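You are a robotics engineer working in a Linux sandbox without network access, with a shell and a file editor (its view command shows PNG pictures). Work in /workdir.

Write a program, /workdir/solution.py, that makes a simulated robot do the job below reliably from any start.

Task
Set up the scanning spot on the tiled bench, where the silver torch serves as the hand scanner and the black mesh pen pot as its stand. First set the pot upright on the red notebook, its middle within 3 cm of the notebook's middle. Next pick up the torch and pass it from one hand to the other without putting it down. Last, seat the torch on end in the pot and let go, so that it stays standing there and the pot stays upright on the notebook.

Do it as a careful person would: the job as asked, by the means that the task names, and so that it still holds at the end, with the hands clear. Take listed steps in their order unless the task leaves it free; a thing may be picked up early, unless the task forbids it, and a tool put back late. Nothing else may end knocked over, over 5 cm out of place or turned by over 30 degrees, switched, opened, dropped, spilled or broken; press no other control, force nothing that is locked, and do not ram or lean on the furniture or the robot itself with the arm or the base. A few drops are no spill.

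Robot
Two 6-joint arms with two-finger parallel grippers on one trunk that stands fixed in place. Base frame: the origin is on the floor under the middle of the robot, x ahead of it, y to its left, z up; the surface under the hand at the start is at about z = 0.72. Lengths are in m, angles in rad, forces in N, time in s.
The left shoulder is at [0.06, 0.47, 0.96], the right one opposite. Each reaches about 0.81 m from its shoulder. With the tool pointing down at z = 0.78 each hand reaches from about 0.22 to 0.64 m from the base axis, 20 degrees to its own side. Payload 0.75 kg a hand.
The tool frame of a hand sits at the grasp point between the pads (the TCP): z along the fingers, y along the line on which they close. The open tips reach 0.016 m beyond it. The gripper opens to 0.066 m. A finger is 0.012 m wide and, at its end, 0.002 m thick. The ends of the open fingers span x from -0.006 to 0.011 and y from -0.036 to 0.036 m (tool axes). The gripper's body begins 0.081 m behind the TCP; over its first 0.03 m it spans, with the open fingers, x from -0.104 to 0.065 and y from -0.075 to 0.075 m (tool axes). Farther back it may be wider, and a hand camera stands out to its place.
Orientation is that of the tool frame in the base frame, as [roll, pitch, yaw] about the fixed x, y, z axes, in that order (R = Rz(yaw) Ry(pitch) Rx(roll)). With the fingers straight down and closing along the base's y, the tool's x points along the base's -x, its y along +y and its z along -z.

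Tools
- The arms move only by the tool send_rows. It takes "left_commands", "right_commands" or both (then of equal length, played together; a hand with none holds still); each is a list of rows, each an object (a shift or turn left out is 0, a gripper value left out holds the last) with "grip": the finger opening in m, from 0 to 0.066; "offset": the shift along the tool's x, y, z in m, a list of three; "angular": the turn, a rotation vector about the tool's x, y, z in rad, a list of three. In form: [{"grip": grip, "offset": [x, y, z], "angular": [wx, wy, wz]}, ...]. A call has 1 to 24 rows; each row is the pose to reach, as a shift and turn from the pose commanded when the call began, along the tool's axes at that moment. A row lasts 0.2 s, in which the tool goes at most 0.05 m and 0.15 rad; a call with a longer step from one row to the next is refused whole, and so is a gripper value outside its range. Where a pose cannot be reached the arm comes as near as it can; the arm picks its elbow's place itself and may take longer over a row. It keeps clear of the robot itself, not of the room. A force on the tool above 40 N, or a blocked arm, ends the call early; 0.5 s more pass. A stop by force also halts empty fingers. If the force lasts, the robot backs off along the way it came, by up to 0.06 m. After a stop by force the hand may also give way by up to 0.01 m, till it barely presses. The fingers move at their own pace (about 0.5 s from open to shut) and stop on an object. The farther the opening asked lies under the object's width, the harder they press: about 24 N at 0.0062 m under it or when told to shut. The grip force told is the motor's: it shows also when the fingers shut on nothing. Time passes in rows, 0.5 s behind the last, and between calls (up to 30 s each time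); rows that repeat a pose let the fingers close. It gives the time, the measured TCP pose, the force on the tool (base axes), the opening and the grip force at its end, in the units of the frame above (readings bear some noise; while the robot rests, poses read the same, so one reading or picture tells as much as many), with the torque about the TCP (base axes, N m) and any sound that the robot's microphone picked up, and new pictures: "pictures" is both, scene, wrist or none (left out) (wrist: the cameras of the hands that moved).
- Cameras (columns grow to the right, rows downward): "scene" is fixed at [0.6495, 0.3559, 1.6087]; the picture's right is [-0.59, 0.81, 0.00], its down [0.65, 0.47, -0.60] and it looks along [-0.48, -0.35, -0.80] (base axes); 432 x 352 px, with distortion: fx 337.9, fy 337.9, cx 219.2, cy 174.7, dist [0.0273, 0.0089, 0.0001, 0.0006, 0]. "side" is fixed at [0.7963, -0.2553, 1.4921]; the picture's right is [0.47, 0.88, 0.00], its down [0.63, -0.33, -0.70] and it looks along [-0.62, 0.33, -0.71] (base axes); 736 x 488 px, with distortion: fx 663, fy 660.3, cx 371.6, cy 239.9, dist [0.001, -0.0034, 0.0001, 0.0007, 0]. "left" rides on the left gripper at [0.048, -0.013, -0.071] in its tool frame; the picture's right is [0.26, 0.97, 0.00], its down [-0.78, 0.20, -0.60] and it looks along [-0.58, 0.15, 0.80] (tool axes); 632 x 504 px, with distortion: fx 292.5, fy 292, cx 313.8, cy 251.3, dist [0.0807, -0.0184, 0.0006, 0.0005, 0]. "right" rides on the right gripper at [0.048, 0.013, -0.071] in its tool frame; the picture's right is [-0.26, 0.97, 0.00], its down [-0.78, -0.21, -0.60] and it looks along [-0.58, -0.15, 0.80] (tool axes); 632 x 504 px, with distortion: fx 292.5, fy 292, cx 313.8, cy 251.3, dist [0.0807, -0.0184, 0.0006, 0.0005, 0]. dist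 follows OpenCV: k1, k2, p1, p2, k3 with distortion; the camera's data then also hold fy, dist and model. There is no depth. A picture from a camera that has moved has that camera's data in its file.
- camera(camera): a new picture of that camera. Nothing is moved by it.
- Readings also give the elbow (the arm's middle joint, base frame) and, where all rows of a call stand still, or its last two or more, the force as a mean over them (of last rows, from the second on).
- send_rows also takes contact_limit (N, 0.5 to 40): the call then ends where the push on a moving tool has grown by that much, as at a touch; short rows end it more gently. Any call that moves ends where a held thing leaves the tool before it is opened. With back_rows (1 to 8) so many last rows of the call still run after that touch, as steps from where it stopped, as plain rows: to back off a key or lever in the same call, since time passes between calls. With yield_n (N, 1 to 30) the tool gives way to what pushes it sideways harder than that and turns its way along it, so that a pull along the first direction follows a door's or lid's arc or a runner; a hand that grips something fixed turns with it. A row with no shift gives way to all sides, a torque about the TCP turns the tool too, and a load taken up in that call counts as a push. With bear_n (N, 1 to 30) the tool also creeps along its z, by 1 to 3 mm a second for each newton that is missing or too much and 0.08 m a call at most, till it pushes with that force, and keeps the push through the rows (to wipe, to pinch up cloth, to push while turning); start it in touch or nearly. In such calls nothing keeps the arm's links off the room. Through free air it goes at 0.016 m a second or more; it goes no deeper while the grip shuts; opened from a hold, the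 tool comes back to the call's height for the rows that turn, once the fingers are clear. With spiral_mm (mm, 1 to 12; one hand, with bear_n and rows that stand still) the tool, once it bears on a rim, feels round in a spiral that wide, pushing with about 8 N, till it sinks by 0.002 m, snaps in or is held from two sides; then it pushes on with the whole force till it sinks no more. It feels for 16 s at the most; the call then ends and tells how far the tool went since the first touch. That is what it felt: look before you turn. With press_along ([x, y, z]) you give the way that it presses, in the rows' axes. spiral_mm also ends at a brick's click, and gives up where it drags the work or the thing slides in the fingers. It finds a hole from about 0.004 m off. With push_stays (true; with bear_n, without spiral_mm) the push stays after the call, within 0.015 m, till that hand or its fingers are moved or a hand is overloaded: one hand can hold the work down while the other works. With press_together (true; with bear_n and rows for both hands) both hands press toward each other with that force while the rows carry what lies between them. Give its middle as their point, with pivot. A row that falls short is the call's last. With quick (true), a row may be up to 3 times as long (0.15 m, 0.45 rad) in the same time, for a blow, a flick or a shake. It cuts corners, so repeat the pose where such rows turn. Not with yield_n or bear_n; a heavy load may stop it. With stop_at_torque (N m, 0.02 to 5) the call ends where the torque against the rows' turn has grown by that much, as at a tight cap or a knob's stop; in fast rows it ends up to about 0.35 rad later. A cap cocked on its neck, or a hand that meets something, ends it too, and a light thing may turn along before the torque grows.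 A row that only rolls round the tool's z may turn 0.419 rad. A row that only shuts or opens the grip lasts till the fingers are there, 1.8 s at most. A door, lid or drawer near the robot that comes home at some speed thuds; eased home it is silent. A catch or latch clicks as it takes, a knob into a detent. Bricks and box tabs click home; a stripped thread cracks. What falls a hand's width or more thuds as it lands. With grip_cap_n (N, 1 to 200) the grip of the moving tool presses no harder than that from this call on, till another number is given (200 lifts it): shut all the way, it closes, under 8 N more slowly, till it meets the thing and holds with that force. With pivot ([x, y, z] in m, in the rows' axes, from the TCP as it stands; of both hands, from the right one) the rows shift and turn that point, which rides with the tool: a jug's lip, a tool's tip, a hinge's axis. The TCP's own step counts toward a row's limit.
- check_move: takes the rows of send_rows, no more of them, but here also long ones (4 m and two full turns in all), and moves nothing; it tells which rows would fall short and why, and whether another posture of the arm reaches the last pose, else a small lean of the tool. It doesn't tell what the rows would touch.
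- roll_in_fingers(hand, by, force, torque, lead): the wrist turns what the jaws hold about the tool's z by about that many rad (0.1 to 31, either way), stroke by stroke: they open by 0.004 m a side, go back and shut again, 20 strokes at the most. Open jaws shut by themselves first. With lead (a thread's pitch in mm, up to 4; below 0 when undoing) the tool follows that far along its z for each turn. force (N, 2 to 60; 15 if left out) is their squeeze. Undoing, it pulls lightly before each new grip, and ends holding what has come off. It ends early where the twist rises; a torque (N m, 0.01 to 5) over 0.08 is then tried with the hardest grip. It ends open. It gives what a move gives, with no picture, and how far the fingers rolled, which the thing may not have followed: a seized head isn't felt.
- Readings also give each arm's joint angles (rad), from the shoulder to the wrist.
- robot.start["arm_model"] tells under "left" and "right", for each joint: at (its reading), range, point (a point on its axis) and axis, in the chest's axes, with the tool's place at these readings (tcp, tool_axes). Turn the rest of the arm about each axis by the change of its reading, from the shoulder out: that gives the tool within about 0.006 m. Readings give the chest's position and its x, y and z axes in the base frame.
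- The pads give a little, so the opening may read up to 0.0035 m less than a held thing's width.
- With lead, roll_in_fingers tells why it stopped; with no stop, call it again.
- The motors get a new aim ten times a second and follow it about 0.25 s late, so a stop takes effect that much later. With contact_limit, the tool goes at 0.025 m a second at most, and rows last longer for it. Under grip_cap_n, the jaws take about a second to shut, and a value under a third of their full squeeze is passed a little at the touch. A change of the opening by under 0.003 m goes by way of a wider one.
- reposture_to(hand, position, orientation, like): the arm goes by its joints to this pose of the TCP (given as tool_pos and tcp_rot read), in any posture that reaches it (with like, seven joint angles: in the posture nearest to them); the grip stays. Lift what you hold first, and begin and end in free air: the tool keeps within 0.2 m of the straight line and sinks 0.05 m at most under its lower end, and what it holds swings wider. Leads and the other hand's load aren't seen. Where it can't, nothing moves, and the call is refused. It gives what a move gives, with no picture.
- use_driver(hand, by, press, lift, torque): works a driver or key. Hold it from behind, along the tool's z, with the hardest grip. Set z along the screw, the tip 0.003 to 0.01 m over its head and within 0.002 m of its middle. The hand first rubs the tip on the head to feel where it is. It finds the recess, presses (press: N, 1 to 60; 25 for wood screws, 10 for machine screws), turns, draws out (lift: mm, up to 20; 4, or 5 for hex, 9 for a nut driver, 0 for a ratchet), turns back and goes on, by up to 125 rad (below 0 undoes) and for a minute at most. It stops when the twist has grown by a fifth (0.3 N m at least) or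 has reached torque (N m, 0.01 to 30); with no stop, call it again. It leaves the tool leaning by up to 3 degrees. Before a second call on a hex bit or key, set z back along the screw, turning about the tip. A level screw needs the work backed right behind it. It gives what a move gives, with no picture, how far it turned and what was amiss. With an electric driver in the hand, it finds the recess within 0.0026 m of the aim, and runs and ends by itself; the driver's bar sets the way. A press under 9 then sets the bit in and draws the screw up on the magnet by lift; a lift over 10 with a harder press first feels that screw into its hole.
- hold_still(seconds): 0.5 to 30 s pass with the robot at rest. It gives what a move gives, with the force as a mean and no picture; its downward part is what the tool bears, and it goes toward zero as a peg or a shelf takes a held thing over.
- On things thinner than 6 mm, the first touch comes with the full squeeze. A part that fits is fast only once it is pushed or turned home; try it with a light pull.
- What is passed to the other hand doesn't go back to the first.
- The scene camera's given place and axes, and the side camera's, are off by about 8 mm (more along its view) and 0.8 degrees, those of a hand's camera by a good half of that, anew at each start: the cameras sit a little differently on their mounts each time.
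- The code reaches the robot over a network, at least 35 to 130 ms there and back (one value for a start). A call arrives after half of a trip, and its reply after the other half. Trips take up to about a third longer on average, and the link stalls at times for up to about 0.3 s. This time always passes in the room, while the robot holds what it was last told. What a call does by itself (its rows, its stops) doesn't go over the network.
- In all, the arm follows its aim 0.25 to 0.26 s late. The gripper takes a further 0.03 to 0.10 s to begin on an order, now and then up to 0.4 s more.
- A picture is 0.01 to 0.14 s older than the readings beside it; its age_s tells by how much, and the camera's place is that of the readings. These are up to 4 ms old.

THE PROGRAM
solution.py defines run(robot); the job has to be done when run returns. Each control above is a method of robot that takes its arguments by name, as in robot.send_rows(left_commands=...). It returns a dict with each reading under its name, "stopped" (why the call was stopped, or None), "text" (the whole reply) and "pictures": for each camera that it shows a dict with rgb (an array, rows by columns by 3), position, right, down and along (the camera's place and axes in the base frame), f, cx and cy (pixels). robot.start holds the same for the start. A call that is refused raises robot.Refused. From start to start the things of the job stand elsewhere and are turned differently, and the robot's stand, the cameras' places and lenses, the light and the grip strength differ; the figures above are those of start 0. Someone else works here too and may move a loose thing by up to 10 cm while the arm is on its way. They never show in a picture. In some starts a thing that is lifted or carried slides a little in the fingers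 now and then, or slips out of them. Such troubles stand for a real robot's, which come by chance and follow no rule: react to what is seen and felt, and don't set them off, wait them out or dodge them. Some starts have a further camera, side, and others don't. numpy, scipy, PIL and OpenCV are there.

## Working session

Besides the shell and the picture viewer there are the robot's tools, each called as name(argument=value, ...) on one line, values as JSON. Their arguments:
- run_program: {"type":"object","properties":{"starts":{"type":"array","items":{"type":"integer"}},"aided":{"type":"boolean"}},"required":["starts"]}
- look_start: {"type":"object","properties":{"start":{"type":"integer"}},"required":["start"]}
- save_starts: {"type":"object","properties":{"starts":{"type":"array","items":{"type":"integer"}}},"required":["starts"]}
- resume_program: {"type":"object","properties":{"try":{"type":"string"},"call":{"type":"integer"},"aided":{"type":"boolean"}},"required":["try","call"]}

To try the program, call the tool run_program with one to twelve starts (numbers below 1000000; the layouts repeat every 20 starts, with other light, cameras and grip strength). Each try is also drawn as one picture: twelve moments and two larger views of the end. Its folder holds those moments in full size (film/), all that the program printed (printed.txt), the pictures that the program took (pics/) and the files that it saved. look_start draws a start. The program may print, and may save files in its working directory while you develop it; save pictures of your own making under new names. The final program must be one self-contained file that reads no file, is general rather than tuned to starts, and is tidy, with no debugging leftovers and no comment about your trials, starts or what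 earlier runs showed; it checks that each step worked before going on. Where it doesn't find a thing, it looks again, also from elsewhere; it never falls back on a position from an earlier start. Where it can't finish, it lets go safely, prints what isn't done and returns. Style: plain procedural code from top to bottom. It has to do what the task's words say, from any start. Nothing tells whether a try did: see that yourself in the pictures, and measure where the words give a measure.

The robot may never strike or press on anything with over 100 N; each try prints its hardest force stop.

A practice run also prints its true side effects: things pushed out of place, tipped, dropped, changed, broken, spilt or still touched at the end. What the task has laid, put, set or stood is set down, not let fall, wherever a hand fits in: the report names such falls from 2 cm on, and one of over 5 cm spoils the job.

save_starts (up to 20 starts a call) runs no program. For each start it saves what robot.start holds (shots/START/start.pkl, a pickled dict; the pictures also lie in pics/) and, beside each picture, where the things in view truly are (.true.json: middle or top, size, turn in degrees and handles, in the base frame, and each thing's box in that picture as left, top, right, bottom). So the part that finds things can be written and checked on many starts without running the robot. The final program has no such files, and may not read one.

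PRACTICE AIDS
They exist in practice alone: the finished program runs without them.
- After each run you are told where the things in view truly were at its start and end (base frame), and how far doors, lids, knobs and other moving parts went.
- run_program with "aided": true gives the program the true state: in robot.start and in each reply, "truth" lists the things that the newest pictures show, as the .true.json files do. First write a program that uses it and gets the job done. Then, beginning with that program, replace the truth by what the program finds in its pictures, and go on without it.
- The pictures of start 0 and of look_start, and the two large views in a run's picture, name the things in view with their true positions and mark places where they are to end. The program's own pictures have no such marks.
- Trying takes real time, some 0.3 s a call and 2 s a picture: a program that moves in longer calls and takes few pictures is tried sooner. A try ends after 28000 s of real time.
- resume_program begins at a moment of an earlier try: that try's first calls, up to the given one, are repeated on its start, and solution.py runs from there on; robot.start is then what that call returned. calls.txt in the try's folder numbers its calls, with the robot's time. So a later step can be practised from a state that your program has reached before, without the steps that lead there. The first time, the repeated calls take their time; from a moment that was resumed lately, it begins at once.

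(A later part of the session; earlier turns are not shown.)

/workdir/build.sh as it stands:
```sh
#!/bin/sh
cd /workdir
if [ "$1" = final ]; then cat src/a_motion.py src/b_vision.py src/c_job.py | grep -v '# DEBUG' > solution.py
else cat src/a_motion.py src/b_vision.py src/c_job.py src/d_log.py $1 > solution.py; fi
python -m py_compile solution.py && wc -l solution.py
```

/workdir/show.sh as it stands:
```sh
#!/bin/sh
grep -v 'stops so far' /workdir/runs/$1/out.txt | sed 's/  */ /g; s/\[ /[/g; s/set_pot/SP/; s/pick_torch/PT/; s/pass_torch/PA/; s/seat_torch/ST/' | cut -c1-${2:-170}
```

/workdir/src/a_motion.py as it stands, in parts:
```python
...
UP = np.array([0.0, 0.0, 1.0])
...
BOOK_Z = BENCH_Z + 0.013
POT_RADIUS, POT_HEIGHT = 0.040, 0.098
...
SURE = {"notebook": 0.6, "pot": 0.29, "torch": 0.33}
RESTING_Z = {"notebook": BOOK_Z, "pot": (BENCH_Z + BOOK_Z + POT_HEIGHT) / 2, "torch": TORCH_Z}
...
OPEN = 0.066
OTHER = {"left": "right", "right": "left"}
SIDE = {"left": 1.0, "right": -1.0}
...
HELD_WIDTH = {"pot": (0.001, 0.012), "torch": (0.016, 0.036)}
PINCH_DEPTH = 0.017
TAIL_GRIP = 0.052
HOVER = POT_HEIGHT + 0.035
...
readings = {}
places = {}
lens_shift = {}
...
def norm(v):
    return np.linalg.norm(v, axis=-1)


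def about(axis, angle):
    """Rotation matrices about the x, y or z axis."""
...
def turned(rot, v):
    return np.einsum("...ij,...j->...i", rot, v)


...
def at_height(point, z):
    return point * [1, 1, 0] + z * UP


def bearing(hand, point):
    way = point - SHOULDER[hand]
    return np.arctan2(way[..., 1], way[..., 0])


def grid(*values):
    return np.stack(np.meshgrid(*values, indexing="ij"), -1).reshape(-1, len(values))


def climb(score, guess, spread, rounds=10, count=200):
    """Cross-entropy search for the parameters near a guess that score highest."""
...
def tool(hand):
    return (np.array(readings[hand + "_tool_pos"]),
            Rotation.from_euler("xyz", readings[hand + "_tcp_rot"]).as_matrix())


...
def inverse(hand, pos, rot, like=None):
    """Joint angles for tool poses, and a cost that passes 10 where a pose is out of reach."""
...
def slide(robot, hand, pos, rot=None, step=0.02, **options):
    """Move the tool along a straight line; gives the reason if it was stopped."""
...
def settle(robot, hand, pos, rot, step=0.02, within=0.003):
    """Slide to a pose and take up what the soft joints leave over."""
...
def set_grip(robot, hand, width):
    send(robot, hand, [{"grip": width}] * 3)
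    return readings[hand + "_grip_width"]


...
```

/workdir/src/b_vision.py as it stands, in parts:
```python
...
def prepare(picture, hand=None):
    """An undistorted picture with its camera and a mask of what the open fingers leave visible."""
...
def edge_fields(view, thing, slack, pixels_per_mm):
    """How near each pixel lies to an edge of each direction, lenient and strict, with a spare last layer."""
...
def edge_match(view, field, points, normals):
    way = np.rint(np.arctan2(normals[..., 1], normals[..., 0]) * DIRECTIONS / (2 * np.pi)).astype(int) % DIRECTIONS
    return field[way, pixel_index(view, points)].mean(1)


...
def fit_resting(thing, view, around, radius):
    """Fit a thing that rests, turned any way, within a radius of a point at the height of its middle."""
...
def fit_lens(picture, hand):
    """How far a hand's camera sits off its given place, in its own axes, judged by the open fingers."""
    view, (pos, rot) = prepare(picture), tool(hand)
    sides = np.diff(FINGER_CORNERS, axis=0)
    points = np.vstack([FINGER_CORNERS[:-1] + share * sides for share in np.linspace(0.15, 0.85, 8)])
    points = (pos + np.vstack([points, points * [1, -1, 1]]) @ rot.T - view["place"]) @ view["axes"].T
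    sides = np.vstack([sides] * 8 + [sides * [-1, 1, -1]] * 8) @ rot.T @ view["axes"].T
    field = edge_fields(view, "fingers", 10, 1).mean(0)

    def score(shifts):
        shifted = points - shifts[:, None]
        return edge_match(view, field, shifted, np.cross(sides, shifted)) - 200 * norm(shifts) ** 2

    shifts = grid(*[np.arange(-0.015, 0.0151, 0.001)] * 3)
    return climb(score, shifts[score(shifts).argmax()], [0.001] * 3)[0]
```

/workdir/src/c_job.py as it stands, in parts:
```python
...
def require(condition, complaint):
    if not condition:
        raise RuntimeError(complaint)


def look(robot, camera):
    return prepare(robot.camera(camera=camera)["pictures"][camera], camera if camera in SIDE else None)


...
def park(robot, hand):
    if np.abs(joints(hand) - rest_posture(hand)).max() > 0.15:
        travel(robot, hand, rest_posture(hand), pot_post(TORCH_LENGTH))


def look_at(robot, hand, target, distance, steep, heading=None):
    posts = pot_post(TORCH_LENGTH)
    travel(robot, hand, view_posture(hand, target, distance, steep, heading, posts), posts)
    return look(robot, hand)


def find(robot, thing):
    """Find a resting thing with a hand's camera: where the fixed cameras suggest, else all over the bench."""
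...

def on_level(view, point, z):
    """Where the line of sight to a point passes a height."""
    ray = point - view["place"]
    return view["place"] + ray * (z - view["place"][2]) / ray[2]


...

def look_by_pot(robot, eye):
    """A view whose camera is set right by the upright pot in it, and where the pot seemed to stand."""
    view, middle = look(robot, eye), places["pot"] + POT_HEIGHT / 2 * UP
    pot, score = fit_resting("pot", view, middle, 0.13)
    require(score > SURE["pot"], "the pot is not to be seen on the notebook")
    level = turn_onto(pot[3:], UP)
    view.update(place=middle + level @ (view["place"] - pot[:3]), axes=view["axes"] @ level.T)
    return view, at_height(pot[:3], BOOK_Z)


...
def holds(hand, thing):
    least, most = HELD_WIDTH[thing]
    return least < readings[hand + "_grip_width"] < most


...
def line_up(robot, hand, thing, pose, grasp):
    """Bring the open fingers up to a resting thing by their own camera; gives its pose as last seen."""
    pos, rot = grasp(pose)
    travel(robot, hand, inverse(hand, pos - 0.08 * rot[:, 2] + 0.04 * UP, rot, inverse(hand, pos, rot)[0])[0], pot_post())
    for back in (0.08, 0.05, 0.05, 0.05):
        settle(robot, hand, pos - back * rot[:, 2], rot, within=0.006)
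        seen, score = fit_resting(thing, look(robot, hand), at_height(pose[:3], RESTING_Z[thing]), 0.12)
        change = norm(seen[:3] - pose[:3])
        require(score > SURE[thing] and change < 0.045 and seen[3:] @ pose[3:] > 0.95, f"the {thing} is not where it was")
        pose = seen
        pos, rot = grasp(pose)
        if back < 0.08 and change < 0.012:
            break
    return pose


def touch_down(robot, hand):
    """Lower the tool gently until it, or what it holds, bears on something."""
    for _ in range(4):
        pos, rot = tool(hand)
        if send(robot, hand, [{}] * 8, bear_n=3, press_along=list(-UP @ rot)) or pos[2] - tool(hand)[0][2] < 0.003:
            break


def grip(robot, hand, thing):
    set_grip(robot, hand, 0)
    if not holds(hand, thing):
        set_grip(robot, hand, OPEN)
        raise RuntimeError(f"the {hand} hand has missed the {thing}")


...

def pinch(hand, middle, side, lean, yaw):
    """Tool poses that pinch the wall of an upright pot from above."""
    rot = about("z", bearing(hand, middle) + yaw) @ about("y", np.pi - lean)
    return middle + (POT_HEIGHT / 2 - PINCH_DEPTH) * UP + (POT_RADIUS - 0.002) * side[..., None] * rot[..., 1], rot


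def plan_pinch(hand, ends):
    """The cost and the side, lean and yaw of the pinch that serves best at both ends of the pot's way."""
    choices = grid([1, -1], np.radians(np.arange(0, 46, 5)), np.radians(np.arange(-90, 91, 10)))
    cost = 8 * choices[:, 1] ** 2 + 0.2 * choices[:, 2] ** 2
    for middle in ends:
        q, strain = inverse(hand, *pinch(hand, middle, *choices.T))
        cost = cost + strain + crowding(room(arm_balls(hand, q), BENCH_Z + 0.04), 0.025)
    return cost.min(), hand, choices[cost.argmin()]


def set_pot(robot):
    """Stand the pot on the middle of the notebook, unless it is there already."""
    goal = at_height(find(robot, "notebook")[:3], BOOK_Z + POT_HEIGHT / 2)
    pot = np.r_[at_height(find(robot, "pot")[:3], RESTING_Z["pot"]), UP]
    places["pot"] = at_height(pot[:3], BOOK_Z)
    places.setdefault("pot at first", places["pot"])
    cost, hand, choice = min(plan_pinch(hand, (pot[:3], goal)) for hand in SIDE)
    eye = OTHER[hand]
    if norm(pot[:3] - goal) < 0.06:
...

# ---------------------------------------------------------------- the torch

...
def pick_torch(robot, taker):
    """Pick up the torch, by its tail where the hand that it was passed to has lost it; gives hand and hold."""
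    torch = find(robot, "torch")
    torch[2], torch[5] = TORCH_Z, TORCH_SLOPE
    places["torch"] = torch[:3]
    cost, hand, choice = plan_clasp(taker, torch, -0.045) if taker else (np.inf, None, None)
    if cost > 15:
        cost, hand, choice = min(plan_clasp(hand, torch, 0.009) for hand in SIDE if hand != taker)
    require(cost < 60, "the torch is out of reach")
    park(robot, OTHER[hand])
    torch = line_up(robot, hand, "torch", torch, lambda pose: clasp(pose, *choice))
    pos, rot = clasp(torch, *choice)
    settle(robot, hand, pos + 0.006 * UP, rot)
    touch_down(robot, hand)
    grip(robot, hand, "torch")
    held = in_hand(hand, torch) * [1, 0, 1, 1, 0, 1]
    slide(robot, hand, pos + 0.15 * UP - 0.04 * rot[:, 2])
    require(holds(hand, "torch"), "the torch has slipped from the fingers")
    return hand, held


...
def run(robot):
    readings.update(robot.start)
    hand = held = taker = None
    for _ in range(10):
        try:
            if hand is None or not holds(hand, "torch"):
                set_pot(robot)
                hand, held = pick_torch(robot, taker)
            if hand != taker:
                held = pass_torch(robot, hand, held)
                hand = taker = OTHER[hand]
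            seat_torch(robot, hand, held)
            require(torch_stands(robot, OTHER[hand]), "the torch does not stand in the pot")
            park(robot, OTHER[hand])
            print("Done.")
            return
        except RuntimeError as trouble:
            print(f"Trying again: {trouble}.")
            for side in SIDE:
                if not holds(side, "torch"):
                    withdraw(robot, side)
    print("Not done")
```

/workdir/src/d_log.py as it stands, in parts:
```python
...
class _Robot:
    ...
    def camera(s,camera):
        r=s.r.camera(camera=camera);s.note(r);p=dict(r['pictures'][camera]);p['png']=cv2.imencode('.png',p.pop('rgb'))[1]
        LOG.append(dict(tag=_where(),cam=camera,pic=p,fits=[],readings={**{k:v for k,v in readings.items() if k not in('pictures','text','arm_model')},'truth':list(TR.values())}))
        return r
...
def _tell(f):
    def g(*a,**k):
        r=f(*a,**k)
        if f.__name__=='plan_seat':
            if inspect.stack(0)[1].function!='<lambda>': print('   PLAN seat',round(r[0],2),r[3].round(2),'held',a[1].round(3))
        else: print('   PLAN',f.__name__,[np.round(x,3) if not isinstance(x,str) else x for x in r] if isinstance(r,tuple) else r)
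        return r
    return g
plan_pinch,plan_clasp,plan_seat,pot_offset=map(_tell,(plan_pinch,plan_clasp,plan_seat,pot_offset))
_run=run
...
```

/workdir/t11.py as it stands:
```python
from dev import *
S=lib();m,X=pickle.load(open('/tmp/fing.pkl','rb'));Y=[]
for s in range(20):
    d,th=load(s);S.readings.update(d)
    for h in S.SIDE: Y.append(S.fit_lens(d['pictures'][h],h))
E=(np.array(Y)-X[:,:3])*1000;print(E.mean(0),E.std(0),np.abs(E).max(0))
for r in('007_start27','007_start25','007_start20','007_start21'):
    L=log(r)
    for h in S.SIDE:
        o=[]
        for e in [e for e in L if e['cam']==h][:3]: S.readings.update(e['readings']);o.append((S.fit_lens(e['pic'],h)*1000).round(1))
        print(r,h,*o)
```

```bash
cd /workdir && python - <<'E'
s=open('src/b_vision.py').read()
old=s[s.index('    field = edge_fields(view, "fingers"'):]
new='''    field = edge_fields(dict(view, rgb=view["rgb"] + 60), "fingers", 8, 1).mean(0)

    def score(mounts):
        roll = about("z", mounts[:, 3])
        seen = (points - mounts[:, None, :3]) @ roll
        return edge_match(view, field, seen, np.cross(sides @ roll, seen))

    across = np.arange(-0.012, 0.0121, 0.001)
    mounts = grid(across, across, 2 * across, [0])
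    return climb(score, mounts[score(mounts).argmax()], [0.001, 0.001, 0.002, 0.01])[0][:3]
'''
s=s.replace(old,new);open('src/b_vision.py','w').write(s)

s=open('src/a_motion.py').read()
s=s.replace("PINCH_DEPTH = 0.017\n","")
open('src/a_motion.py','w').write(s)

s=open('src/c_job.py').read()
s=s.replace('''    return prepare(robot.camera(camera=camera)["pictures"][camera], camera if camera in SIDE else None)
''','''    view = prepare(robot.camera(camera=camera)["pictures"][camera], camera if camera in SIDE else None)
    view["place"] += lens_shift.get(camera, np.zeros(3)) @ view["axes"]
    return view
''')
old=s[s.index('def on_level'):s.index('def look_by_pot')]
new='''def pot_offset(robot, eye):
    """How far the pot's foot is from the notebook's middle; None where they cannot both be seen."""
    foot = places["pot"]
    for turn in (0, 0.5, -0.5):
        view = look_at(robot, eye, foot, 0.39, 0.95, bearing(eye, foot) + turn)
        book, book_score = fit_resting("notebook", view, foot, 0.16)
        pot, pot_score = fit_resting("pot", view, foot + POT_HEIGHT / 2 * UP, 0.08)
        if book_score > SURE["notebook"] and pot_score > SURE["pot"]:
            rays = np.array([pot[:3] - POT_HEIGHT / 2 * pot[3:], book[:3]]) - view["place"]
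            return (rays[0] / rays[0, 2] - rays[1] / rays[1, 2]) * (BOOK_Z - view["place"][2])
    return None


'''
s=s.replace(old,new)
s=s.replace("for back in (0.08, 0.05, 0.05, 0.05):","for back in (0.085, 0.065, 0.065, 0.065):")
s=s.replace('''    return middle + (POT_HEIGHT / 2 - PINCH_DEPTH) * UP + (POT_RADIUS - 0.002) * side[..., None] * rot[..., 1], rot
''','''    rim = pot[:3] + (POT_HEIGHT / 2 - 0.003) * pot[3:] + (POT_RADIUS - 0.002) * side[..., None] * rot[..., 1]
    return rim - turned(rot, np.array([0.003, 0, -0.012])), rot
''').replace("def pinch(hand, middle,","def pinch(hand, pot,").replace("bearing(hand, middle) + yaw","bearing(hand, pot[:3]) + yaw")
s=s.replace('''    for middle in ends:
        q, strain = inverse(hand, *pinch(hand, middle, *choices.T))''','''    for pot in ends:
        q, strain = inverse(hand, *pinch(hand, pot, *choices.T))''')
old=s[s.index('def set_pot'):s.index('# ---------------------------------------------------------------- the torch')]
new='''def carry_pot(robot, hand, pot, goal, choice):
    """Pinch the pot, carry it low to the notebook and put it right there under the other hand's camera."""
    pot = line_up(robot, hand, "pot", pot, lambda pose: pinch(hand, pose, *choice))
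    pos, rot = pinch(hand, pot, *choice)
    settle(robot, hand, pos + 0.05 * UP, rot, within=0.004)
    slide(robot, hand, pos + 0.005 * UP, rot, 0.01)
    settle(robot, hand, pos, rot, within=0.005)
    grip(robot, hand, "pot")
    settle(robot, hand, pos + 0.045 * UP, rot, 0.01, 0.008)
    pos, rot = pinch(hand, goal, *choice)
    foot = at_height(goal[:3] - pos, 0)
    for tries_left in (3, 2, 1, 0):
        require(holds(hand, "pot"), "the pot has slipped from the fingers")
        settle(robot, hand, pos + 0.03 * UP, rot, within=0.005)
        require(holds(hand, "pot"), "the pot has slipped from the fingers")
        slide(robot, hand, pos + 0.012 * UP, rot, 0.006)
        touch_down(robot, hand)
        places["pot"] = at_height(tool(hand)[0] + foot, BOOK_Z)
        offset = pot_offset(robot, OTHER[hand])
        if offset is None or norm(offset) < 0.012 or not tries_left:
            break
        if norm(offset) > 0.03:
            park(robot, OTHER[hand])
        pos = tool(hand)[0] - offset
        slide(robot, hand, tool(hand)[0] + 0.04 * UP)
    set_grip(robot, hand, 0.05)
    slide(robot, hand, tool(hand)[0] + 0.1 * UP)
    set_grip(robot, hand, OPEN)


def pot_is_set(robot, eye):
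    park(robot, OTHER[eye])
    offset = pot_offset(robot, eye)
    return offset is not None and norm(offset) < 0.02


def set_pot(robot):
    """Stand the pot on the middle of the notebook, unless it is there already."""
    goal = np.r_[at_height(find(robot, "notebook")[:3], BOOK_Z + POT_HEIGHT / 2), UP]
    pot = np.r_[at_height(find(robot, "pot")[:3], RESTING_Z["pot"]), UP]
    places["pot"] = at_height(pot[:3], BOOK_Z)
    places.setdefault("pot at first", places["pot"])
    cost, hand, choice = min(plan_pinch(hand, (pot, goal)) for hand in SIDE)
    if norm(pot - goal) < 0.06 and pot_is_set(robot, hand):
        return
    require(cost < 40, "the pot or the notebook is out of reach")
    park(robot, OTHER[hand])
    carry_pot(robot, hand, pot, goal, choice)
    require(pot_is_set(robot, OTHER[hand]), "the pot is not on the middle of the notebook")


'''
s=s.replace(old,new)
s=s.replace('''    settle(robot, hand, pos + 0.006 * UP, rot)
    touch_down''','''    settle(robot, hand, pos - 0.04 * rot[:, 2], rot, within=0.005)
    slide(robot, hand, pos + 0.008 * UP, rot, 0.01)
    touch_down''')
s=s.replace('''    readings.update(robot.start)
''','''    readings.update(robot.start)
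    lens_shift.update({hand: fit_lens(robot.start["pictures"][hand], hand) for hand in SIDE})
''')
open('src/c_job.py','w').write(s)
s=open('src/d_log.py').read()
s=s.replace("plan_pinch,plan_clasp,plan_seat,pot_offset=map(_tell,(plan_pinch,plan_clasp,plan_seat,pot_offset))","fit_lens,plan_pinch,plan_clasp,plan_seat,pot_offset=map(_tell,(fit_lens,plan_pinch,plan_clasp,plan_seat,pot_offset))").replace("[np.round(x,3) if","[np.round(x,3).tolist() if")
open('src/d_log.py','w').write(s)
s=open('t11.py').read()
s=s.replace("[:3]: S.read","[:14]: S.read").replace("print(r,h,*o)","print(r,h,np.median(o,0),np.abs(o-np.median(o,0)).max(1).round(1))")
open('t11.py','w').write(s)
E
python t11.py; ./build.sh
```

```text
[-0.01882656 -0.13969616  0.21528237] [0.4393815  0.30899258 0.14213866] [1.08032466 0.69410713 0.55012652]
007_start27 left [  1.4   3.6 -12.7] [0.5 0.4 0.2 0.6 0.5 0.4 0.4 0.3 0.8 0.4 0.5 0.2 0.6 0.2]
007_start27 right [-5.35  5.4   1.1 ] [0.6 0.2 0.2 1.2 0.2 0.1 0.5 0.9 0.3 0.7 0.4 0.8 0.3 0.4]
007_start25 left [ 0.5   1.65 -4.95] [0.3 0.2 0.5 0.2 0.6 0.2 0.1 0.4 0.2 0.3 0.3 0.3]
007_start25 right [-1.95  4.45  1.45] [0.8 0.4 0.5 0.3 0.2 0.2]
007_start20 left [-1.3 -0.3  1.2] [0.2 0.8 0.6 0.8 0.1 0.9 0.7 0.6 0.1 1.2 0.6 0.2 0.3]
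007_start20 right [ 0.65  3.3  -4.75] [0.7 0.3 0.2 0.8 0.3 0.7 0.5 0.7]
007_start21 left [ 2.8  0.  14.2] [0.2 0.2 0.6 0.3 0.3 0.2 0.2 0.1 0.2 0.4 0.4 0.1 0.3]
007_start21 right [ 2.2   1.5  -1.35] [0.5 0.2 0.2 0.1 0.8 0.2]
916 solution.py
```

run_program(starts=[27,26,32,35], aided=true)

```text
start 27: the program ran to its end; ended at 307 s after 190 calls; force stops 1, the hardest at 40 N; side effects: none; picture: runs/008_start27/film.png
truly, at the start (base frame, m): pen pot middle [0.424, -0.123, 0.769], turned -58.0 degrees; notebook middle [0.47, 0.059, 0.726], turned -99.0 degrees; torch middle [0.441, 0.236, 0.742], turned 33.0 degrees; low wooden cupboard middle [1.197, -0.912, 0.95], turned -90.0 degrees; marker pen middle [0.48, 0.386, 0.729], turned 0.0 degrees
truly, at the end (base frame, m): pen pot middle [0.464, 0.061, 0.782], turned -7.0 degrees; notebook middle [0.47, 0.059, 0.726], turned -99.0 degrees; torch middle [0.437, 0.243, 0.742], turned 33.0 degrees
truly, parts that move: first side wall of the open box turns from 90 (shut) to 0 (open) degrees: 90 at the start, 90 to 90 on the way, 90 at the end; first lid wing of the open box turns from 90 (shut) to 0 (open) degrees: 6 at the start, 6 to 6 on the way, 6 at the end; tuck flap of the open box turns from 90 (shut) to 0 (open) degrees: 4 at the start, 4 to 4 on the way, 4 at the end; rim fold of the open box turns from 90 (shut) to 0 (open) degrees: 90 at the start, 90 to 90 on the way, 90 at the end; lid of the open box turns from 90 (shut) to -10 (open) degrees: -8 at the start, -8 to -8 on the way, -8 at the end; locking flap of the open box turns from 90 (shut) to 0 (open) degrees: 90 at the start, 90 to 90 on the way, 90 at the end; back wall of the open box turns from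 90 (shut) to 0 (open) degrees: 90 at the start, 90 to 90 on the way, 90 at the end
Trying again: the pot is not on the middle of the notebook.
 168.6 STOP stopped in row 1 (left hand): the force on the tool passed its limit at 40 N (the readings are from after
Trying again: the torch is not to be seen in the hand that offers it.
Trying again: the torch is not to be seen in the hand that offers it.
Trying again: the torch is not to be seen in the hand that offers it.
Trying again: the torch is not to be seen in the hand that offers it.
Trying again: the torch is not to be seen in the hand that offers it.
Trying again: the torch is not to be seen in the hand that offers it.
Trying again: the torch is not to be seen in the hand that offers it.
Trying again: the torch is not to be seen in the hand that offers it.
Trying again: the torch is not to be seen in the hand that offers it.
Not done

start 26: the program ran to its end; ended at 141 s after 95 calls; force stops 0; side effects: none; picture: runs/008_start26/film.png
truly, at the start (base frame, m): pen pot middle [0.33, -0.078, 0.769], turned -175.0 degrees; notebook middle [0.536, 0.147, 0.726], turned -112.0 degrees; torch middle [0.716, 0.23, 0.742], turned -69.0 degrees; low wooden cupboard middle [0.237, -1.173, 0.95], turned -135.0 degrees; striped cushion middle [0.582, -0.309, 0.75]
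truly, at the end (base frame, m): pen pot middle [0.536, 0.135, 0.782], turned -144.0 degrees; notebook middle [0.536, 0.147, 0.726], turned -112.0 degrees; torch middle [0.539, 0.141, 0.819], turned -80.0 degrees; low wooden cupboard middle [0.237, -1.173, 0.95], turned -135.0 degrees; striped cushion middle [0.582, -0.309, 0.75]
truly, parts that move: first lid wing of the open box turns from 90 (shut) to 0 (open) degrees: 6 at the start, 6 to 6 on the way, 6 at the end; first side wall of the open box turns from 90 (shut) to 0 (open) degrees: 90 at the start, 90 to 90 on the way, 90 at the end; lid of the open box turns from 90 (shut) to -10 (open) degrees: -8 at the start, -8 to -8 on the way, -8 at the end; tuck flap of the open box turns from 90 (shut) to 0 (open) degrees: 4 at the start, 4 to 4 on the way, 4 at the end; rim fold of the open box turns from 90 (shut) to 0 (open) degrees: 90 at the start, 90 to 90 on the way, 90 at the end; locking flap of the open box turns from 90 (shut) to 0 (open) degrees: 90 at the start, 90 to 90 on the way, 90 at the end; front wall of the open box turns from 90 (shut) to 0 (open) degrees: 90 at the start, 90 to 90 on the way, 90 at the end; back wall of the open box turns from 90 (shut) to 0 (open) degrees: 90 at the start, 90 to 90 on the way, 90 at the end
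Done.

start 32: the program ran to its end; ended at 164 s after 107 calls; force stops 0; side effects: none; picture: runs/008_start32/film.png
truly, at the start (base frame, m): pen pot middle [0.316, -0.152, 0.769], turned 89.0 degrees; notebook middle [0.415, 0.11, 0.726], turned 83.0 degrees; torch middle [0.434, 0.291, 0.742], turned 17.0 degrees; low wooden cupboard middle [1.097, -0.912, 0.95], turned -90.0 degrees; marker pen middle [0.38, 0.379, 0.729], turned 0.0 degrees; first lid wing of the open box middle [0.423, 0.594, 0.819], turned to 6.0 degrees (shut 90.0, open 0.0)
truly, at the end (base frame, m): pen pot middle [0.418, 0.105, 0.782], turned 117.0 degrees; notebook middle [0.415, 0.11, 0.726], turned 83.0 degrees; torch middle [0.418, 0.108, 0.819], turned -77.0 degrees; low wooden cupboard middle [1.097, -0.912, 0.95], turned -90.0 degrees; marker pen middle [0.38, 0.379, 0.729], turned 0.0 degrees; first lid wing of the open box middle [0.423, 0.594, 0.819], turned to 6.0 degrees (shut 90.0, open 0.0); tuck flap of the open box middle [0.433, 0.68, 0.884], turned to 4.0 degrees (shut 90.0, open 0.0); lid of the open box middle [0.425, 0.68, 0.823], turned to -8.0 degrees (shut 90.0, open -10.0); first side wall of the open box middle [0.365, 0.608, 0.748], turned to 90.0 degrees (shut 90.0, open 0.0)
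truly, parts that move: first lid wing of the open box turns from 90 (shut) to 0 (open) degrees: 6 at the start, 6 to 6 on the way, 6 at the end; tuck flap of the open box turns from 90 (shut) to 0 (open) degrees: 4 at the start, 4 to 4 on the way, 4 at the end; lid of the open box turns from 90 (shut) to -10 (open) degrees: -8 at the start, -8 to -8 on the way, -8 at the end; first side wall of the open box turns from 90 (shut) to 0 (open) degrees: 90 at the start, 90 to 90 on the way, 90 at the end; rim fold of the open box turns from 90 (shut) to 0 (open) degrees: 90 at the start, 90 to 90 on the way, 90 at the end; back wall of the open box turns from 90 (shut) to 0 (open) degrees: 90 at the start, 90 to 90 on the way, 90 at the end; locking flap of the open box turns from 90 (shut) to 0 (open) degrees: 90 at the start, 90 to 90 on the way, 90 at the end; front wall of the open box turns from 90 (shut) to 0 (open) degrees: 90 at the start, 90 to 90 on the way, 90 at the end
Done.

start 35: the program ran to its end; ended at 139 s after 93 calls; force stops 0; side effects: none; picture: runs/008_start35/film.png
truly, at the start (base frame, m): pen pot middle [0.317, -0.293, 0.769], turned 21.0 degrees; notebook middle [0.489, -0.003, 0.726], turned 165.0 degrees; torch middle [0.708, 0.161, 0.742], turned 139.0 degrees; low wooden cupboard middle [0.272, -1.208, 0.95], turned -135.0 degrees
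truly, at the end (base frame, m): pen pot middle [0.478, 0.003, 0.782], turned 39.0 degrees; notebook middle [0.489, -0.003, 0.726], turned 165.0 degrees; torch middle [0.477, 0.006, 0.819], turned -85.0 degrees; low wooden cupboard middle [0.272, -1.208, 0.95], turned -135.0 degrees; striped cushion middle [0.618, -0.344, 0.75]
truly, parts that move: first lid wing of the open box turns from 90 (shut) to 0 (open) degrees: 6 at the start, 6 to 6 on the way, 6 at the end; first side wall of the open box turns from 90 (shut) to 0 (open) degrees: 90 at the start, 90 to 90 on the way, 90 at the end; tuck flap of the open box turns from 90 (shut) to 0 (open) degrees: 4 at the start, 4 to 4 on the way, 4 at the end; lid of the open box turns from 90 (shut) to -10 (open) degrees: -8 at the start, -8 to -8 on the way, -8 at the end; rim fold of the open box turns from 90 (shut) to 0 (open) degrees: 90 at the start, 90 to 90 on the way, 90 at the end; locking flap of the open box turns from 90 (shut) to 0 (open) degrees: 90 at the start, 90 to 90 on the way, 90 at the end; front wall of the open box turns from 90 (shut) to 0 (open) degrees: 90 at the start, 90 to 90 on the way, 90 at the end; back wall of the open box turns from 90 (shut) to 0 (open) degrees: 90 at the start, 90 to 90 on the way, 90 at the end
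Done.
```

```bash
cd /workdir && ./show.sh 008_start27 | grep -vE 'find|park|withdraw' | awk '$1+0<176' | head -112 | sed 's/ t\[441 236 742\]t0//; s/SP>carry_pot/C/' | cut -c1-130 | sed -n '5,52p;84,112p'
```

```text
 13.6 C>line_up>travel repo r [366 -152 919] g65.9 F[2 1 7] p[424 -123 769]t0 
 14.8 C>line_up>settle rows r [367 -156 883] g65.9 F[3 2 7] p[424 -123 769]t0 
 FIT #6 right C>line_up pot 0.47 [420 -123 768] [0.05 -0.05 1. ] err [-4 0 -1]
 16.7 C>line_up>settle rows r [374 -146 853] g65.9 F[-11 -10 5] p[424 -123 769]t0 
 17.8 C>line_up>settle rows r [379 -140 860] g65.9 F[-11 -6 3] p[424 -123 769]t0 
 FIT #7 right C>line_up pot 0.41 [422 -122 767] [0.03 -0.06 1. ] err [-2 1 -2]
 20.2 C>settle rows r [389 -107 854] g65.9 F[-10 -10 4] p[424 -123 769]t0 
 22.0 C rows r [392 -101 814] g65.9 F[0 -1 6] p[424 -123 769]t0 
 23.0 C>settle rows r [390 -102 806] g65.9 F[3 3 6] p[424 -123 769]t0 
 24.6 C>grip rows r [390 -102 806] g7.3 F[4 2 7] p[423 -117 772]t5 
 26.4 C>settle rows r [383 -113 825] g7.0 F[-2 0 -12] p[417 -126 793]t5 
 27.9 C>settle rows r [390 -106 850] g7.0 F[-2 -2 -10] p[424 -118 819]t7 
 30.7 C>settle rows r [427 85 874] g7.0 F[-20 -24 -1] p[464 84 845]t10 
 31.9 C>settle rows r [423 84 851] g7.0 F[-15 -18 2] p[459 82 820]t7 
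 33.5 C rows r [423 86 836] g7.0 F[5 5 5] p[460 83 805]t8 
 35.8 C>touch_down rows r [424 87 818] g7.0 F[3 3 8] p[460 85 787]t8 
 38.0 C>touch_down rows r [424 87 818] g6.9 F[1 1 7] p[460 85 787]t8 
 39.6 C>pot_offset>look_at>travel repo l [360 194 1002] g65.9 F[3 -1 8] p[460 85 787]t8 
 FIT #8 left C>pot_offset>look_at notebook 0.80 [457 72 727] [0.98 -0.19 -0.02] err [-13 13 1]
 FIT #8 left C>pot_offset>look_at pot 0.40 [463 89 767] [-0.09 -0.08 0.99] err [3 4 -20]
 PLAN pot_offset [0.006 0.024 -0. ]
 42.2 C rows r [417 81 819] g6.4 F[-5 -6 -8] p[453 80 788]t7 
 43.4 C>settle rows r [420 64 849] g6.1 F[20 24 -6] p[456 65 817]t9 
 45.0 C rows r [422 64 844] g6.1 F[14 15 -2] p[459 65 813]t10 
 47.3 C>touch_down rows r [424 67 839] g6.1 F[4 6 5] p[461 68 809]t12 
 49.5 C>touch_down rows r [424 68 819] g6.1 F[1 0 8] p[462 69 789]t12 
 51.7 C>touch_down rows r [424 68 819] g5.8 F[0 0 9] p[462 70 789]t12 
 52.8 C>pot_offset>look_at>travel repo l [360 180 996] g65.9 F[-10 10 -6] p[462 70 789]t13 
 FIT #9 left C>pot_offset>look_at notebook 0.83 [459 71 727] [0.98 -0.2 -0.02] err [-11 12 1]
 FIT #9 left C>pot_offset>look_at pot 0.31 [465 77 772] [-0.12 -0.05 0.99] err [3 7 -17]
 PLAN pot_offset [0.009 0.009 -0. ]
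 55.3 C rows r [417 61 819] g5.9 F[1 3 -10] p[455 63 789]t12 
 56.5 C>settle rows r [417 60 851] g5.4 F[7 10 -10] p[454 63 820]t12 
 58.1 C rows r [418 63 851] g5.4 F[10 12 0] p[456 67 821]t13 
 60.3 C>touch_down rows r [419 65 842] g5.4 F[4 4 5] p[457 70 812]t15 
 62.5 C>touch_down rows r [420 66 820] g5.4 F[3 3 7] p[458 70 790]t15 
 64.7 C>touch_down rows r [420 66 820] g5.3 F[-1 2 8] p[458 71 790]t15 
 65.8 C>pot_offset>look_at>travel repo l [359 176 997] g65.9 F[6 -4 6] p[458 71 790]t15 
 FIT #10 left C>pot_offset>look_at notebook 0.83 [459 72 727] [0.98 -0.2 -0.03] err [-11 13 1]
 FIT #10 left C>pot_offset>look_at pot 0.36 [461 77 771] [-0.13 -0.12 0.98] err [3 6 -19]
 PLAN pot_offset [0.006 0.013 -0. ]
 68.1 C rows r [413 59 819] g5.2 F[-3 -2 -10] p[452 64 790]t15 
 69.3 C>settle rows r [415 56 852] g4.9 F[9 12 -9] p[453 62 822]t14 
 71.0 C rows r [416 57 852] g4.8 F[10 12 0] p[454 64 822]t15 
 73.2 C>touch_down rows r [418 59 841] g4.8 F[4 5 5] p[456 66 811]t17 
 75.4 C>touch_down rows r [418 59 821] g4.8 F[-4 -6 8] p[457 66 791]t17 
 77.6 C>touch_down rows r [418 60 821] g4.9 F[-3 -3 8] p[457 67 791]t17 
 78.7 C>pot_offset>look_at>travel repo l [356 172 996] g65.9 F[-10 11 -6] p[457 67 791]t17 
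 124.3 C>settle rows l [429 50 848] g3.3 F[-12 13 0] p[460 62 819]t2 
 125.9 C rows l [430 49 830] g3.3 F[-4 3 2] p[462 61 801]t2 
 128.1 C>touch_down rows l [431 49 812] g3.3 F[6 -9 9] p[463 61 783]t2 
 130.4 C>touch_down rows l [431 49 812] g3.3 F[3 -4 7] p[463 61 783]t2 
 132.0 C>pot_offset>look_at>travel repo r [374 -78 991] g65.9 F[-9 -10 -2] p[463 61 783]t2 
 FIT #22 right C>pot_offset>look_at notebook 0.75 [462 46 731] [-0.98 0.2 0.05] err [-8 -13 5]
 FIT #22 right C>pot_offset>look_at pot 0.36 [456 49 784] [-0. -0.03 1. ] err [-7 -12 1]
 PLAN pot_offset [-0.004 0.007 -0. ]
 134.4 C rows l [431 50 811] g49.7 F[-2 2 4] p[464 61 782]t0 
 136.2 C rows l [428 54 884] g49.7 F[-3 2 -8] p[464 61 782]t0 
 137.7 C rows l [428 53 884] g65.8 F[1 -1 -7] p[464 61 782]t0 
 140.8 SP>pot_offset>look_at>travel repo r [380 -67 995] g65.9 F[-12 -16 -5] p[464 61 782]t0 
 FIT #23 right SP>pot_offset>look_at notebook 0.81 [462 46 732] [-0.98 0.21 0.05] err [-8 -13 6]
 FIT #23 right SP>pot_offset>look_at pot 0.62 [458 51 780] [0.03 -0.03 1. ] err [-6 -10 -2]
 PLAN pot_offset [-0.005 0.005 -0. ]
 PLAN plan_clasp [0.086, 'left', [0.009, 3.142, 0.0, 0.0]]
 PLAN plan_clasp [184.011, 'right', [-0.011, 0.0, 0.873, 0.436]]
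 153.2 PT>line_up>travel repo l [436 249 854] g65.8 F[-14 9 0] p[464 61 782]t0 
 154.5 PT>line_up>settle rows l [445 242 828] g65.8 F[3 -1 6] p[464 61 782]t0 
 155.5 PT>line_up>settle rows l [441 244 824] g65.8 F[1 0 3] p[464 61 782]t0 
 FIT #27 left PT>line_up torch 0.41 [439 240 738] [0.85 0.52 0.03] err [-2 4 -4]
 157.6 PT>line_up>settle rows l [441 247 801] g65.8 F[-14 7 3] p[464 61 782]t0 
 158.6 PT>line_up>settle rows l [447 245 802] g65.8 F[-13 6 4] p[464 61 782]t0 
 FIT #28 left PT>line_up torch 0.43 [437 239 739] [0.85 0.52 0.08] err [-4 3 -3]
 160.6 PT>settle rows l [450 243 782] g65.8 F[-2 2 5] p[464 61 782]t0 
 161.6 PT>settle rows l [447 242 781] g65.8 F[6 -1 6] p[464 61 782]t0 
 163.2 PT rows l [443 243 746] g65.8 F[4 -3 5] p[464 61 782]t0 
 165.4 PT>touch_down rows l [443 243 737] g65.8 F[-4 2 13] p[464 61 782]t0 
 167.7 PT>touch_down rows l [443 243 737] g65.7 F[-4 2 10] p[464 61 782]t0 
```

```bash
cd /workdir && ./show.sh 008_start27 400| grep -A12 '^ 168.6' | cut -c1-330; for r in 008_start32 008_start26 008_start35; do echo $r; ./show.sh $r | grep -E 'fit_lens|line_up (pot|torch)|grip|pot_offset \[|touch_down|PA torch|ST torch|stands torch|PLAN seat| ST rows' | sed 's/SP>carry_pot/C/'| cut -c1-115; done
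```

```text
 168.6 PT>grip rows l [440 249 736] g32.2 F[-1 -1 1] p[464 61 782]t0 t[437 243 742]t0 STOP stopped in row 1 (left hand): the force on the tool passed its limit at 40 N (the readings are from after the stop); the commanded pose is now the measured one
 171.4 PT rows l [443 246 916] g31.8 F[-2 1 -8] p[464 61 782]t0 t[437 243 742]t0 
 174.4 PA>travel repo l [490 16 1010] g31.8 F[-2 4 4] p[464 61 782]t0 t[437 243 742]t0 
 176.5 PA>travel repo l [401 -96 912] g31.8 F[-10 14 8] p[464 61 782]t0 t[437 243 742]t0 
 177.5 PA>settle rows l [404 -98 920] g31.8 F[-9 12 4] p[464 61 782]t0 t[437 243 742]t0 
 181.3 PA>travel repo r [346 -202 991] g65.9 F[11 6 -4] p[464 61 782]t0 t[437 243 742]t0 
 182.3 PA>settle rows r [342 -196 996] g65.9 F[-7 -6 -2] p[464 61 782]t0 t[437 243 742]t0 
 183.4 PA>settle rows r [347 -193 1002] g65.9 F[-8 -8 0] p[464 61 782]t0 t[437 243 742]t0 
 FIT #29 right PA torch 0.28 [383 -103 922] [0. 0.05 -1. ] err [-54 -346 180]
Trying again: the torch is not to be seen in the hand that offers it.
 185.9 withdraw rows r [315 -256 1018] g65.9 F[12 8 -5] p[464 61 782]t0 t[437 243 742]t0 
 190.4 PA>park>travel repo r [405 -344 1088] g65.9 F[-2 1 -10] p[464 61 782]t0 t[437 243 742]t0 
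 191.4 PA>travel repo l [404 -99 918] g31.8 F[4 -4 3] p[464 61 782]t0 t[437 243 742]t0 
008_start32
 PLAN fit_lens [0. 0.002 0.001]
 PLAN fit_lens [0.001 -0.002 -0.002]
 FIT #6 left C>line_up pot 0.33 [312 -150 767] [-0. -0.02 1. ] err [-4 2 -2]
 FIT #7 left C>line_up pot 0.34 [313 -151 769] [-0.04 -0.01 1. ] err [-3 1 0]
 28.6 C>grip rows l [346 -132 805] g6.6 F[-3 14 4] p[319 -150 771]t3 t[434 291 742]t0 
 40.6 C>touch_down rows l [448 149 828] g6.0 F[2 -1 5] p[432 122 795]t4 t[434 291 742]t0 
 42.9 C>touch_down rows l [450 148 819] g6.0 F[-1 1 10] p[434 120 785]t5 t[434 291 742]t0 
 45.0 C>touch_down rows l [450 148 819] g6.0 F[0 0 8] p[434 120 785]t5 t[434 291 742]t0 
 PLAN pot_offset [0.019 0.008 -0. ]
 54.4 C>touch_down rows l [437 134 833] g6.0 F[1 -2 4] p[421 106 799]t5 t[434 291 742]t0 
 56.6 C>touch_down rows l [438 132 819] g6.0 F[-1 0 9] p[423 105 785]t5 t[434 291 742]t0 
 58.8 C>touch_down rows l [439 132 819] g6.0 F[0 1 8] p[423 105 785]t5 t[434 291 742]t0 
 PLAN pot_offset [0.009 -0.007 -0. ]
 PLAN pot_offset [0.003 -0.005 -0. ]
 FIT #14 left PT>line_up torch 0.45 [433 294 735] [0.96 0.25 0.1 ] err [-1 3 -7]
 FIT #15 left PT>line_up torch 0.49 [434 292 738] [0.96 0.25 0.11] err [0 1 -4]
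 92.2 PT>touch_down rows l [439 296 736] g66.1 F[-10 6 11] p[418 105 782]t0 t[434 291 742]t0 
 94.3 PT>touch_down rows l [439 296 736] g66.1 F[-12 6 10] p[418 105 782]t0 t[434 291 742]t0 
 96.0 PT>grip rows l [439 301 735] g26.2 F[-8 8 13] p[418 105 782]t0 t[431 301 742]t0 
 FIT #16 right PA torch 0.43 [355 -31 929] [0.03 0.02 -1. ] err [-5 6 -4]
 FIT #17 right PA torch 0.44 [356 -32 931] [0.02 -0.02 -1. ] err [-3 5 -2]
 FIT #18 right PA torch 0.44 [355 -33 930] [0.01 -0.03 -1. ] err [-4 4 -3]
 121.6 PA>grip rows r [357 -29 982] g25.3 F[-6 -9 4] p[418 105 782]t0 t[359 -37 933]t94 
 PLAN seat 0.19 [1.09 0.58 1.47 0.69 -0.39 -0.61] held [0.051 0. 0.009 0.985 0. 0.174]
 PLAN seat 0.64 [1.1 0.63 1.42 0.71 -0.39 -0.65] held [0.048 -0.006 -0.003 0.986 0.02 0.163]
 144.7 ST rows r [418 117 946] g25.4 F[2 3 4] p[418 105 782]t0 t[421 111 895]t92 
 147.3 ST rows r [414 114 876] g25.4 F[-4 -6 5] p[418 105 782]t0 t[417 107 826]t93 
 149.5 ST>touch_down rows r [415 115 870] g25.3 F[-8 -13 8] p[418 105 782]t0 t[418 108 819]t93 
 151.7 ST>touch_down rows r [415 115 870] g25.3 F[-6 -9 9] p[418 105 782]t0 t[419 108 819]t93 
 153.5 ST rows r [415 115 870] g65.4 F[2 3 2] p[418 105 782]t0 t[418 108 819]t93 
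008_start26
 PLAN fit_lens [-0.002 -0.001 -0. ]
 PLAN fit_lens [-0.001 0.003 0.001]
 FIT #6 left C>line_up pot 0.46 [329 -67 767] [0.01 -0.02 1. ] err [-1 11 -2]
 FIT #7 left C>line_up pot 0.38 [329 -68 766] [0. -0.02 1. ] err [-1 10 -3]
 28.4 C>grip rows l [360 -43 798] g2.4 F[-4 8 5] p[330 -77 771]t3 t[716 230 742]t0 
 41.1 C>touch_down rows l [547 180 813] g2.2 F[2 -2 8] p[537 138 784]t3 t[716 230 742]t0 
 43.2 C>touch_down rows l [547 180 813] g2.2 F[2 -2 8] p[537 138 784]t3 t[716 230 742]t0 
 PLAN pot_offset [0.004 -0.006 -0. ]
 PLAN pot_offset [0.002 -0.007 -0. ]
 FIT #13 left PT>line_up torch 0.46 [717 230 734] [0.32 -0.95 -0. ] err [1 0 -8]
 FIT #14 left PT>line_up torch 0.44 [716 230 735] [0.31 -0.95 0. ] err [0 0 -7]
 76.1 PT>touch_down rows l [716 240 748] g65.9 F[-16 6 11] p[537 136 782]t0 t[716 230 742]t0 
 77.5 PT>grip rows l [715 239 743] g28.6 F[-8 2 6] p[537 136 782]t0 t[717 229 742]t0 
 FIT #15 right PA torch 0.39 [406 20 925] [-0.09 0.21 -0.97] err [-13 5 0]
 FIT #16 right PA torch 0.41 [409 20 927] [-0.07 0.21 -0.97] err [-11 6 0]
 FIT #17 right PA torch 0.40 [409 20 926] [-0.06 0.24 -0.97] err [-11 6 -1]
 100.2 PA>grip rows r [414 9 976] g26.4 F[-8 -12 5] p[537 136 782]t0 t[422 16 928]t82 
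 PLAN seat 16.94 [0.92 0.97 0.74 0. 0.04 -0. ] held [0.051 0. 0.009 0.985 0. 0.174]
 PLAN seat 15.2 [0.92 0.96 0.79 0.23 -0.01 -0.21] held [0.048 -0.003 0.011 0.987 -0.021 0.158]
 122.8 ST rows r [529 146 962] g26.4 F[-4 -4 3] p[537 136 782]t0 t[538 144 913]t93 
 125.8 ST rows r [528 143 874] g26.4 F[-17 -24 7] p[537 136 782]t0 t[536 140 824]t95 
 127.9 ST>touch_down rows r [530 144 868] g26.4 F[-18 -20 9] p[537 136 782]t0 t[538 142 819]t94 
 130.1 ST>touch_down rows r [530 145 869] g26.4 F[-4 -5 5] p[537 136 782]t0 t[538 142 819]t94 
 131.4 ST rows r [530 145 868] g65.5 F[-6 -8 3] p[537 136 782]t0 t[540 141 819]t93 
008_start35
 PLAN fit_lens [0.002 0.002 0.001]
 PLAN fit_lens [0.005 -0. 0.004]
 FIT #6 right C>line_up pot 0.52 [317 -300 767] [-0.03 0.02 1. ] err [0 -7 -2]
 FIT #7 right C>line_up pot 0.44 [316 -298 767] [-0.03 0.02 1. ] err [-1 -5 -2]
 24.0 C>grip rows r [280 -281 801] g2.9 F[-1 -1 8] p[317 -291 771]t3 t[708 161 742]t0 
 35.8 C>touch_down rows r [438 2 812] g2.9 F[0 0 7] p[476 2 784]t4 t[708 161 742]t0 
 38.0 C>touch_down rows r [438 2 812] g2.9 F[4 5 9] p[476 2 784]t4 t[708 161 742]t0 
 PLAN pot_offset [-0.005 0.003 -0. ]
 PLAN pot_offset [-0.007 0.006 -0. ]
 FIT #13 left PT>line_up torch 0.47 [714 170 738] [-0.8 0.6 0.09] err [6 9 -4]
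 FIT #14 left PT>line_up torch 0.38 [710 167 735] [-0.75 0.66 0.08] err [2 6 -7]
 71.6 PT>touch_down rows l [703 180 743] g66.0 F[-22 9 10] p[478 3 782]t0 t[708 161 742]t0 
 73.0 PT>grip rows l [704 178 744] g30.3 F[-19 7 7] p[478 3 782]t0 t[710 162 742]t0 
 FIT #15 right PA torch 0.33 [379 -111 1020] [-0.07 0.15 -0.99] err [10 15 1]
 FIT #16 right PA torch 0.41 [364 -122 1016] [-0.05 0.17 -0.98] err [-5 4 -3]
 FIT #17 right PA torch 0.43 [362 -122 1016] [-0.06 0.17 -0.98] err [-7 4 -4]
 100.8 PA>grip rows r [368 -129 1066] g26.1 F[-7 -12 2] p[478 3 782]t0 t[369 -126 1022]t84 
 PLAN seat 0.06 [0.84 0.43 1.74 -0. -0.42 0. ] held [0.051 0. 0.009 0.985 0. 0.174]
 PLAN seat 0.96 [0.87 0.48 1.71 0.08 -0.46 -0.09] held [0.042 -0.014 -0.001 0.987 0.025 0.16 ]
 122.2 ST rows r [472 12 937] g26.1 F[4 1 5] p[478 3 782]t0 t[479 6 892]t93 
 124.8 ST rows r [467 10 867] g26.1 F[-8 -11 6] p[478 3 782]t0 t[475 4 821]t93 
 127.0 ST>touch_down rows r [470 12 865] g26.1 F[-6 -9 12] p[478 3 782]t0 t[477 6 819]t93 
 128.3 ST rows r [469 12 860] g65.7 F[-7 -8 7] p[478 3 782]t0 t[477 6 819]t93 
```

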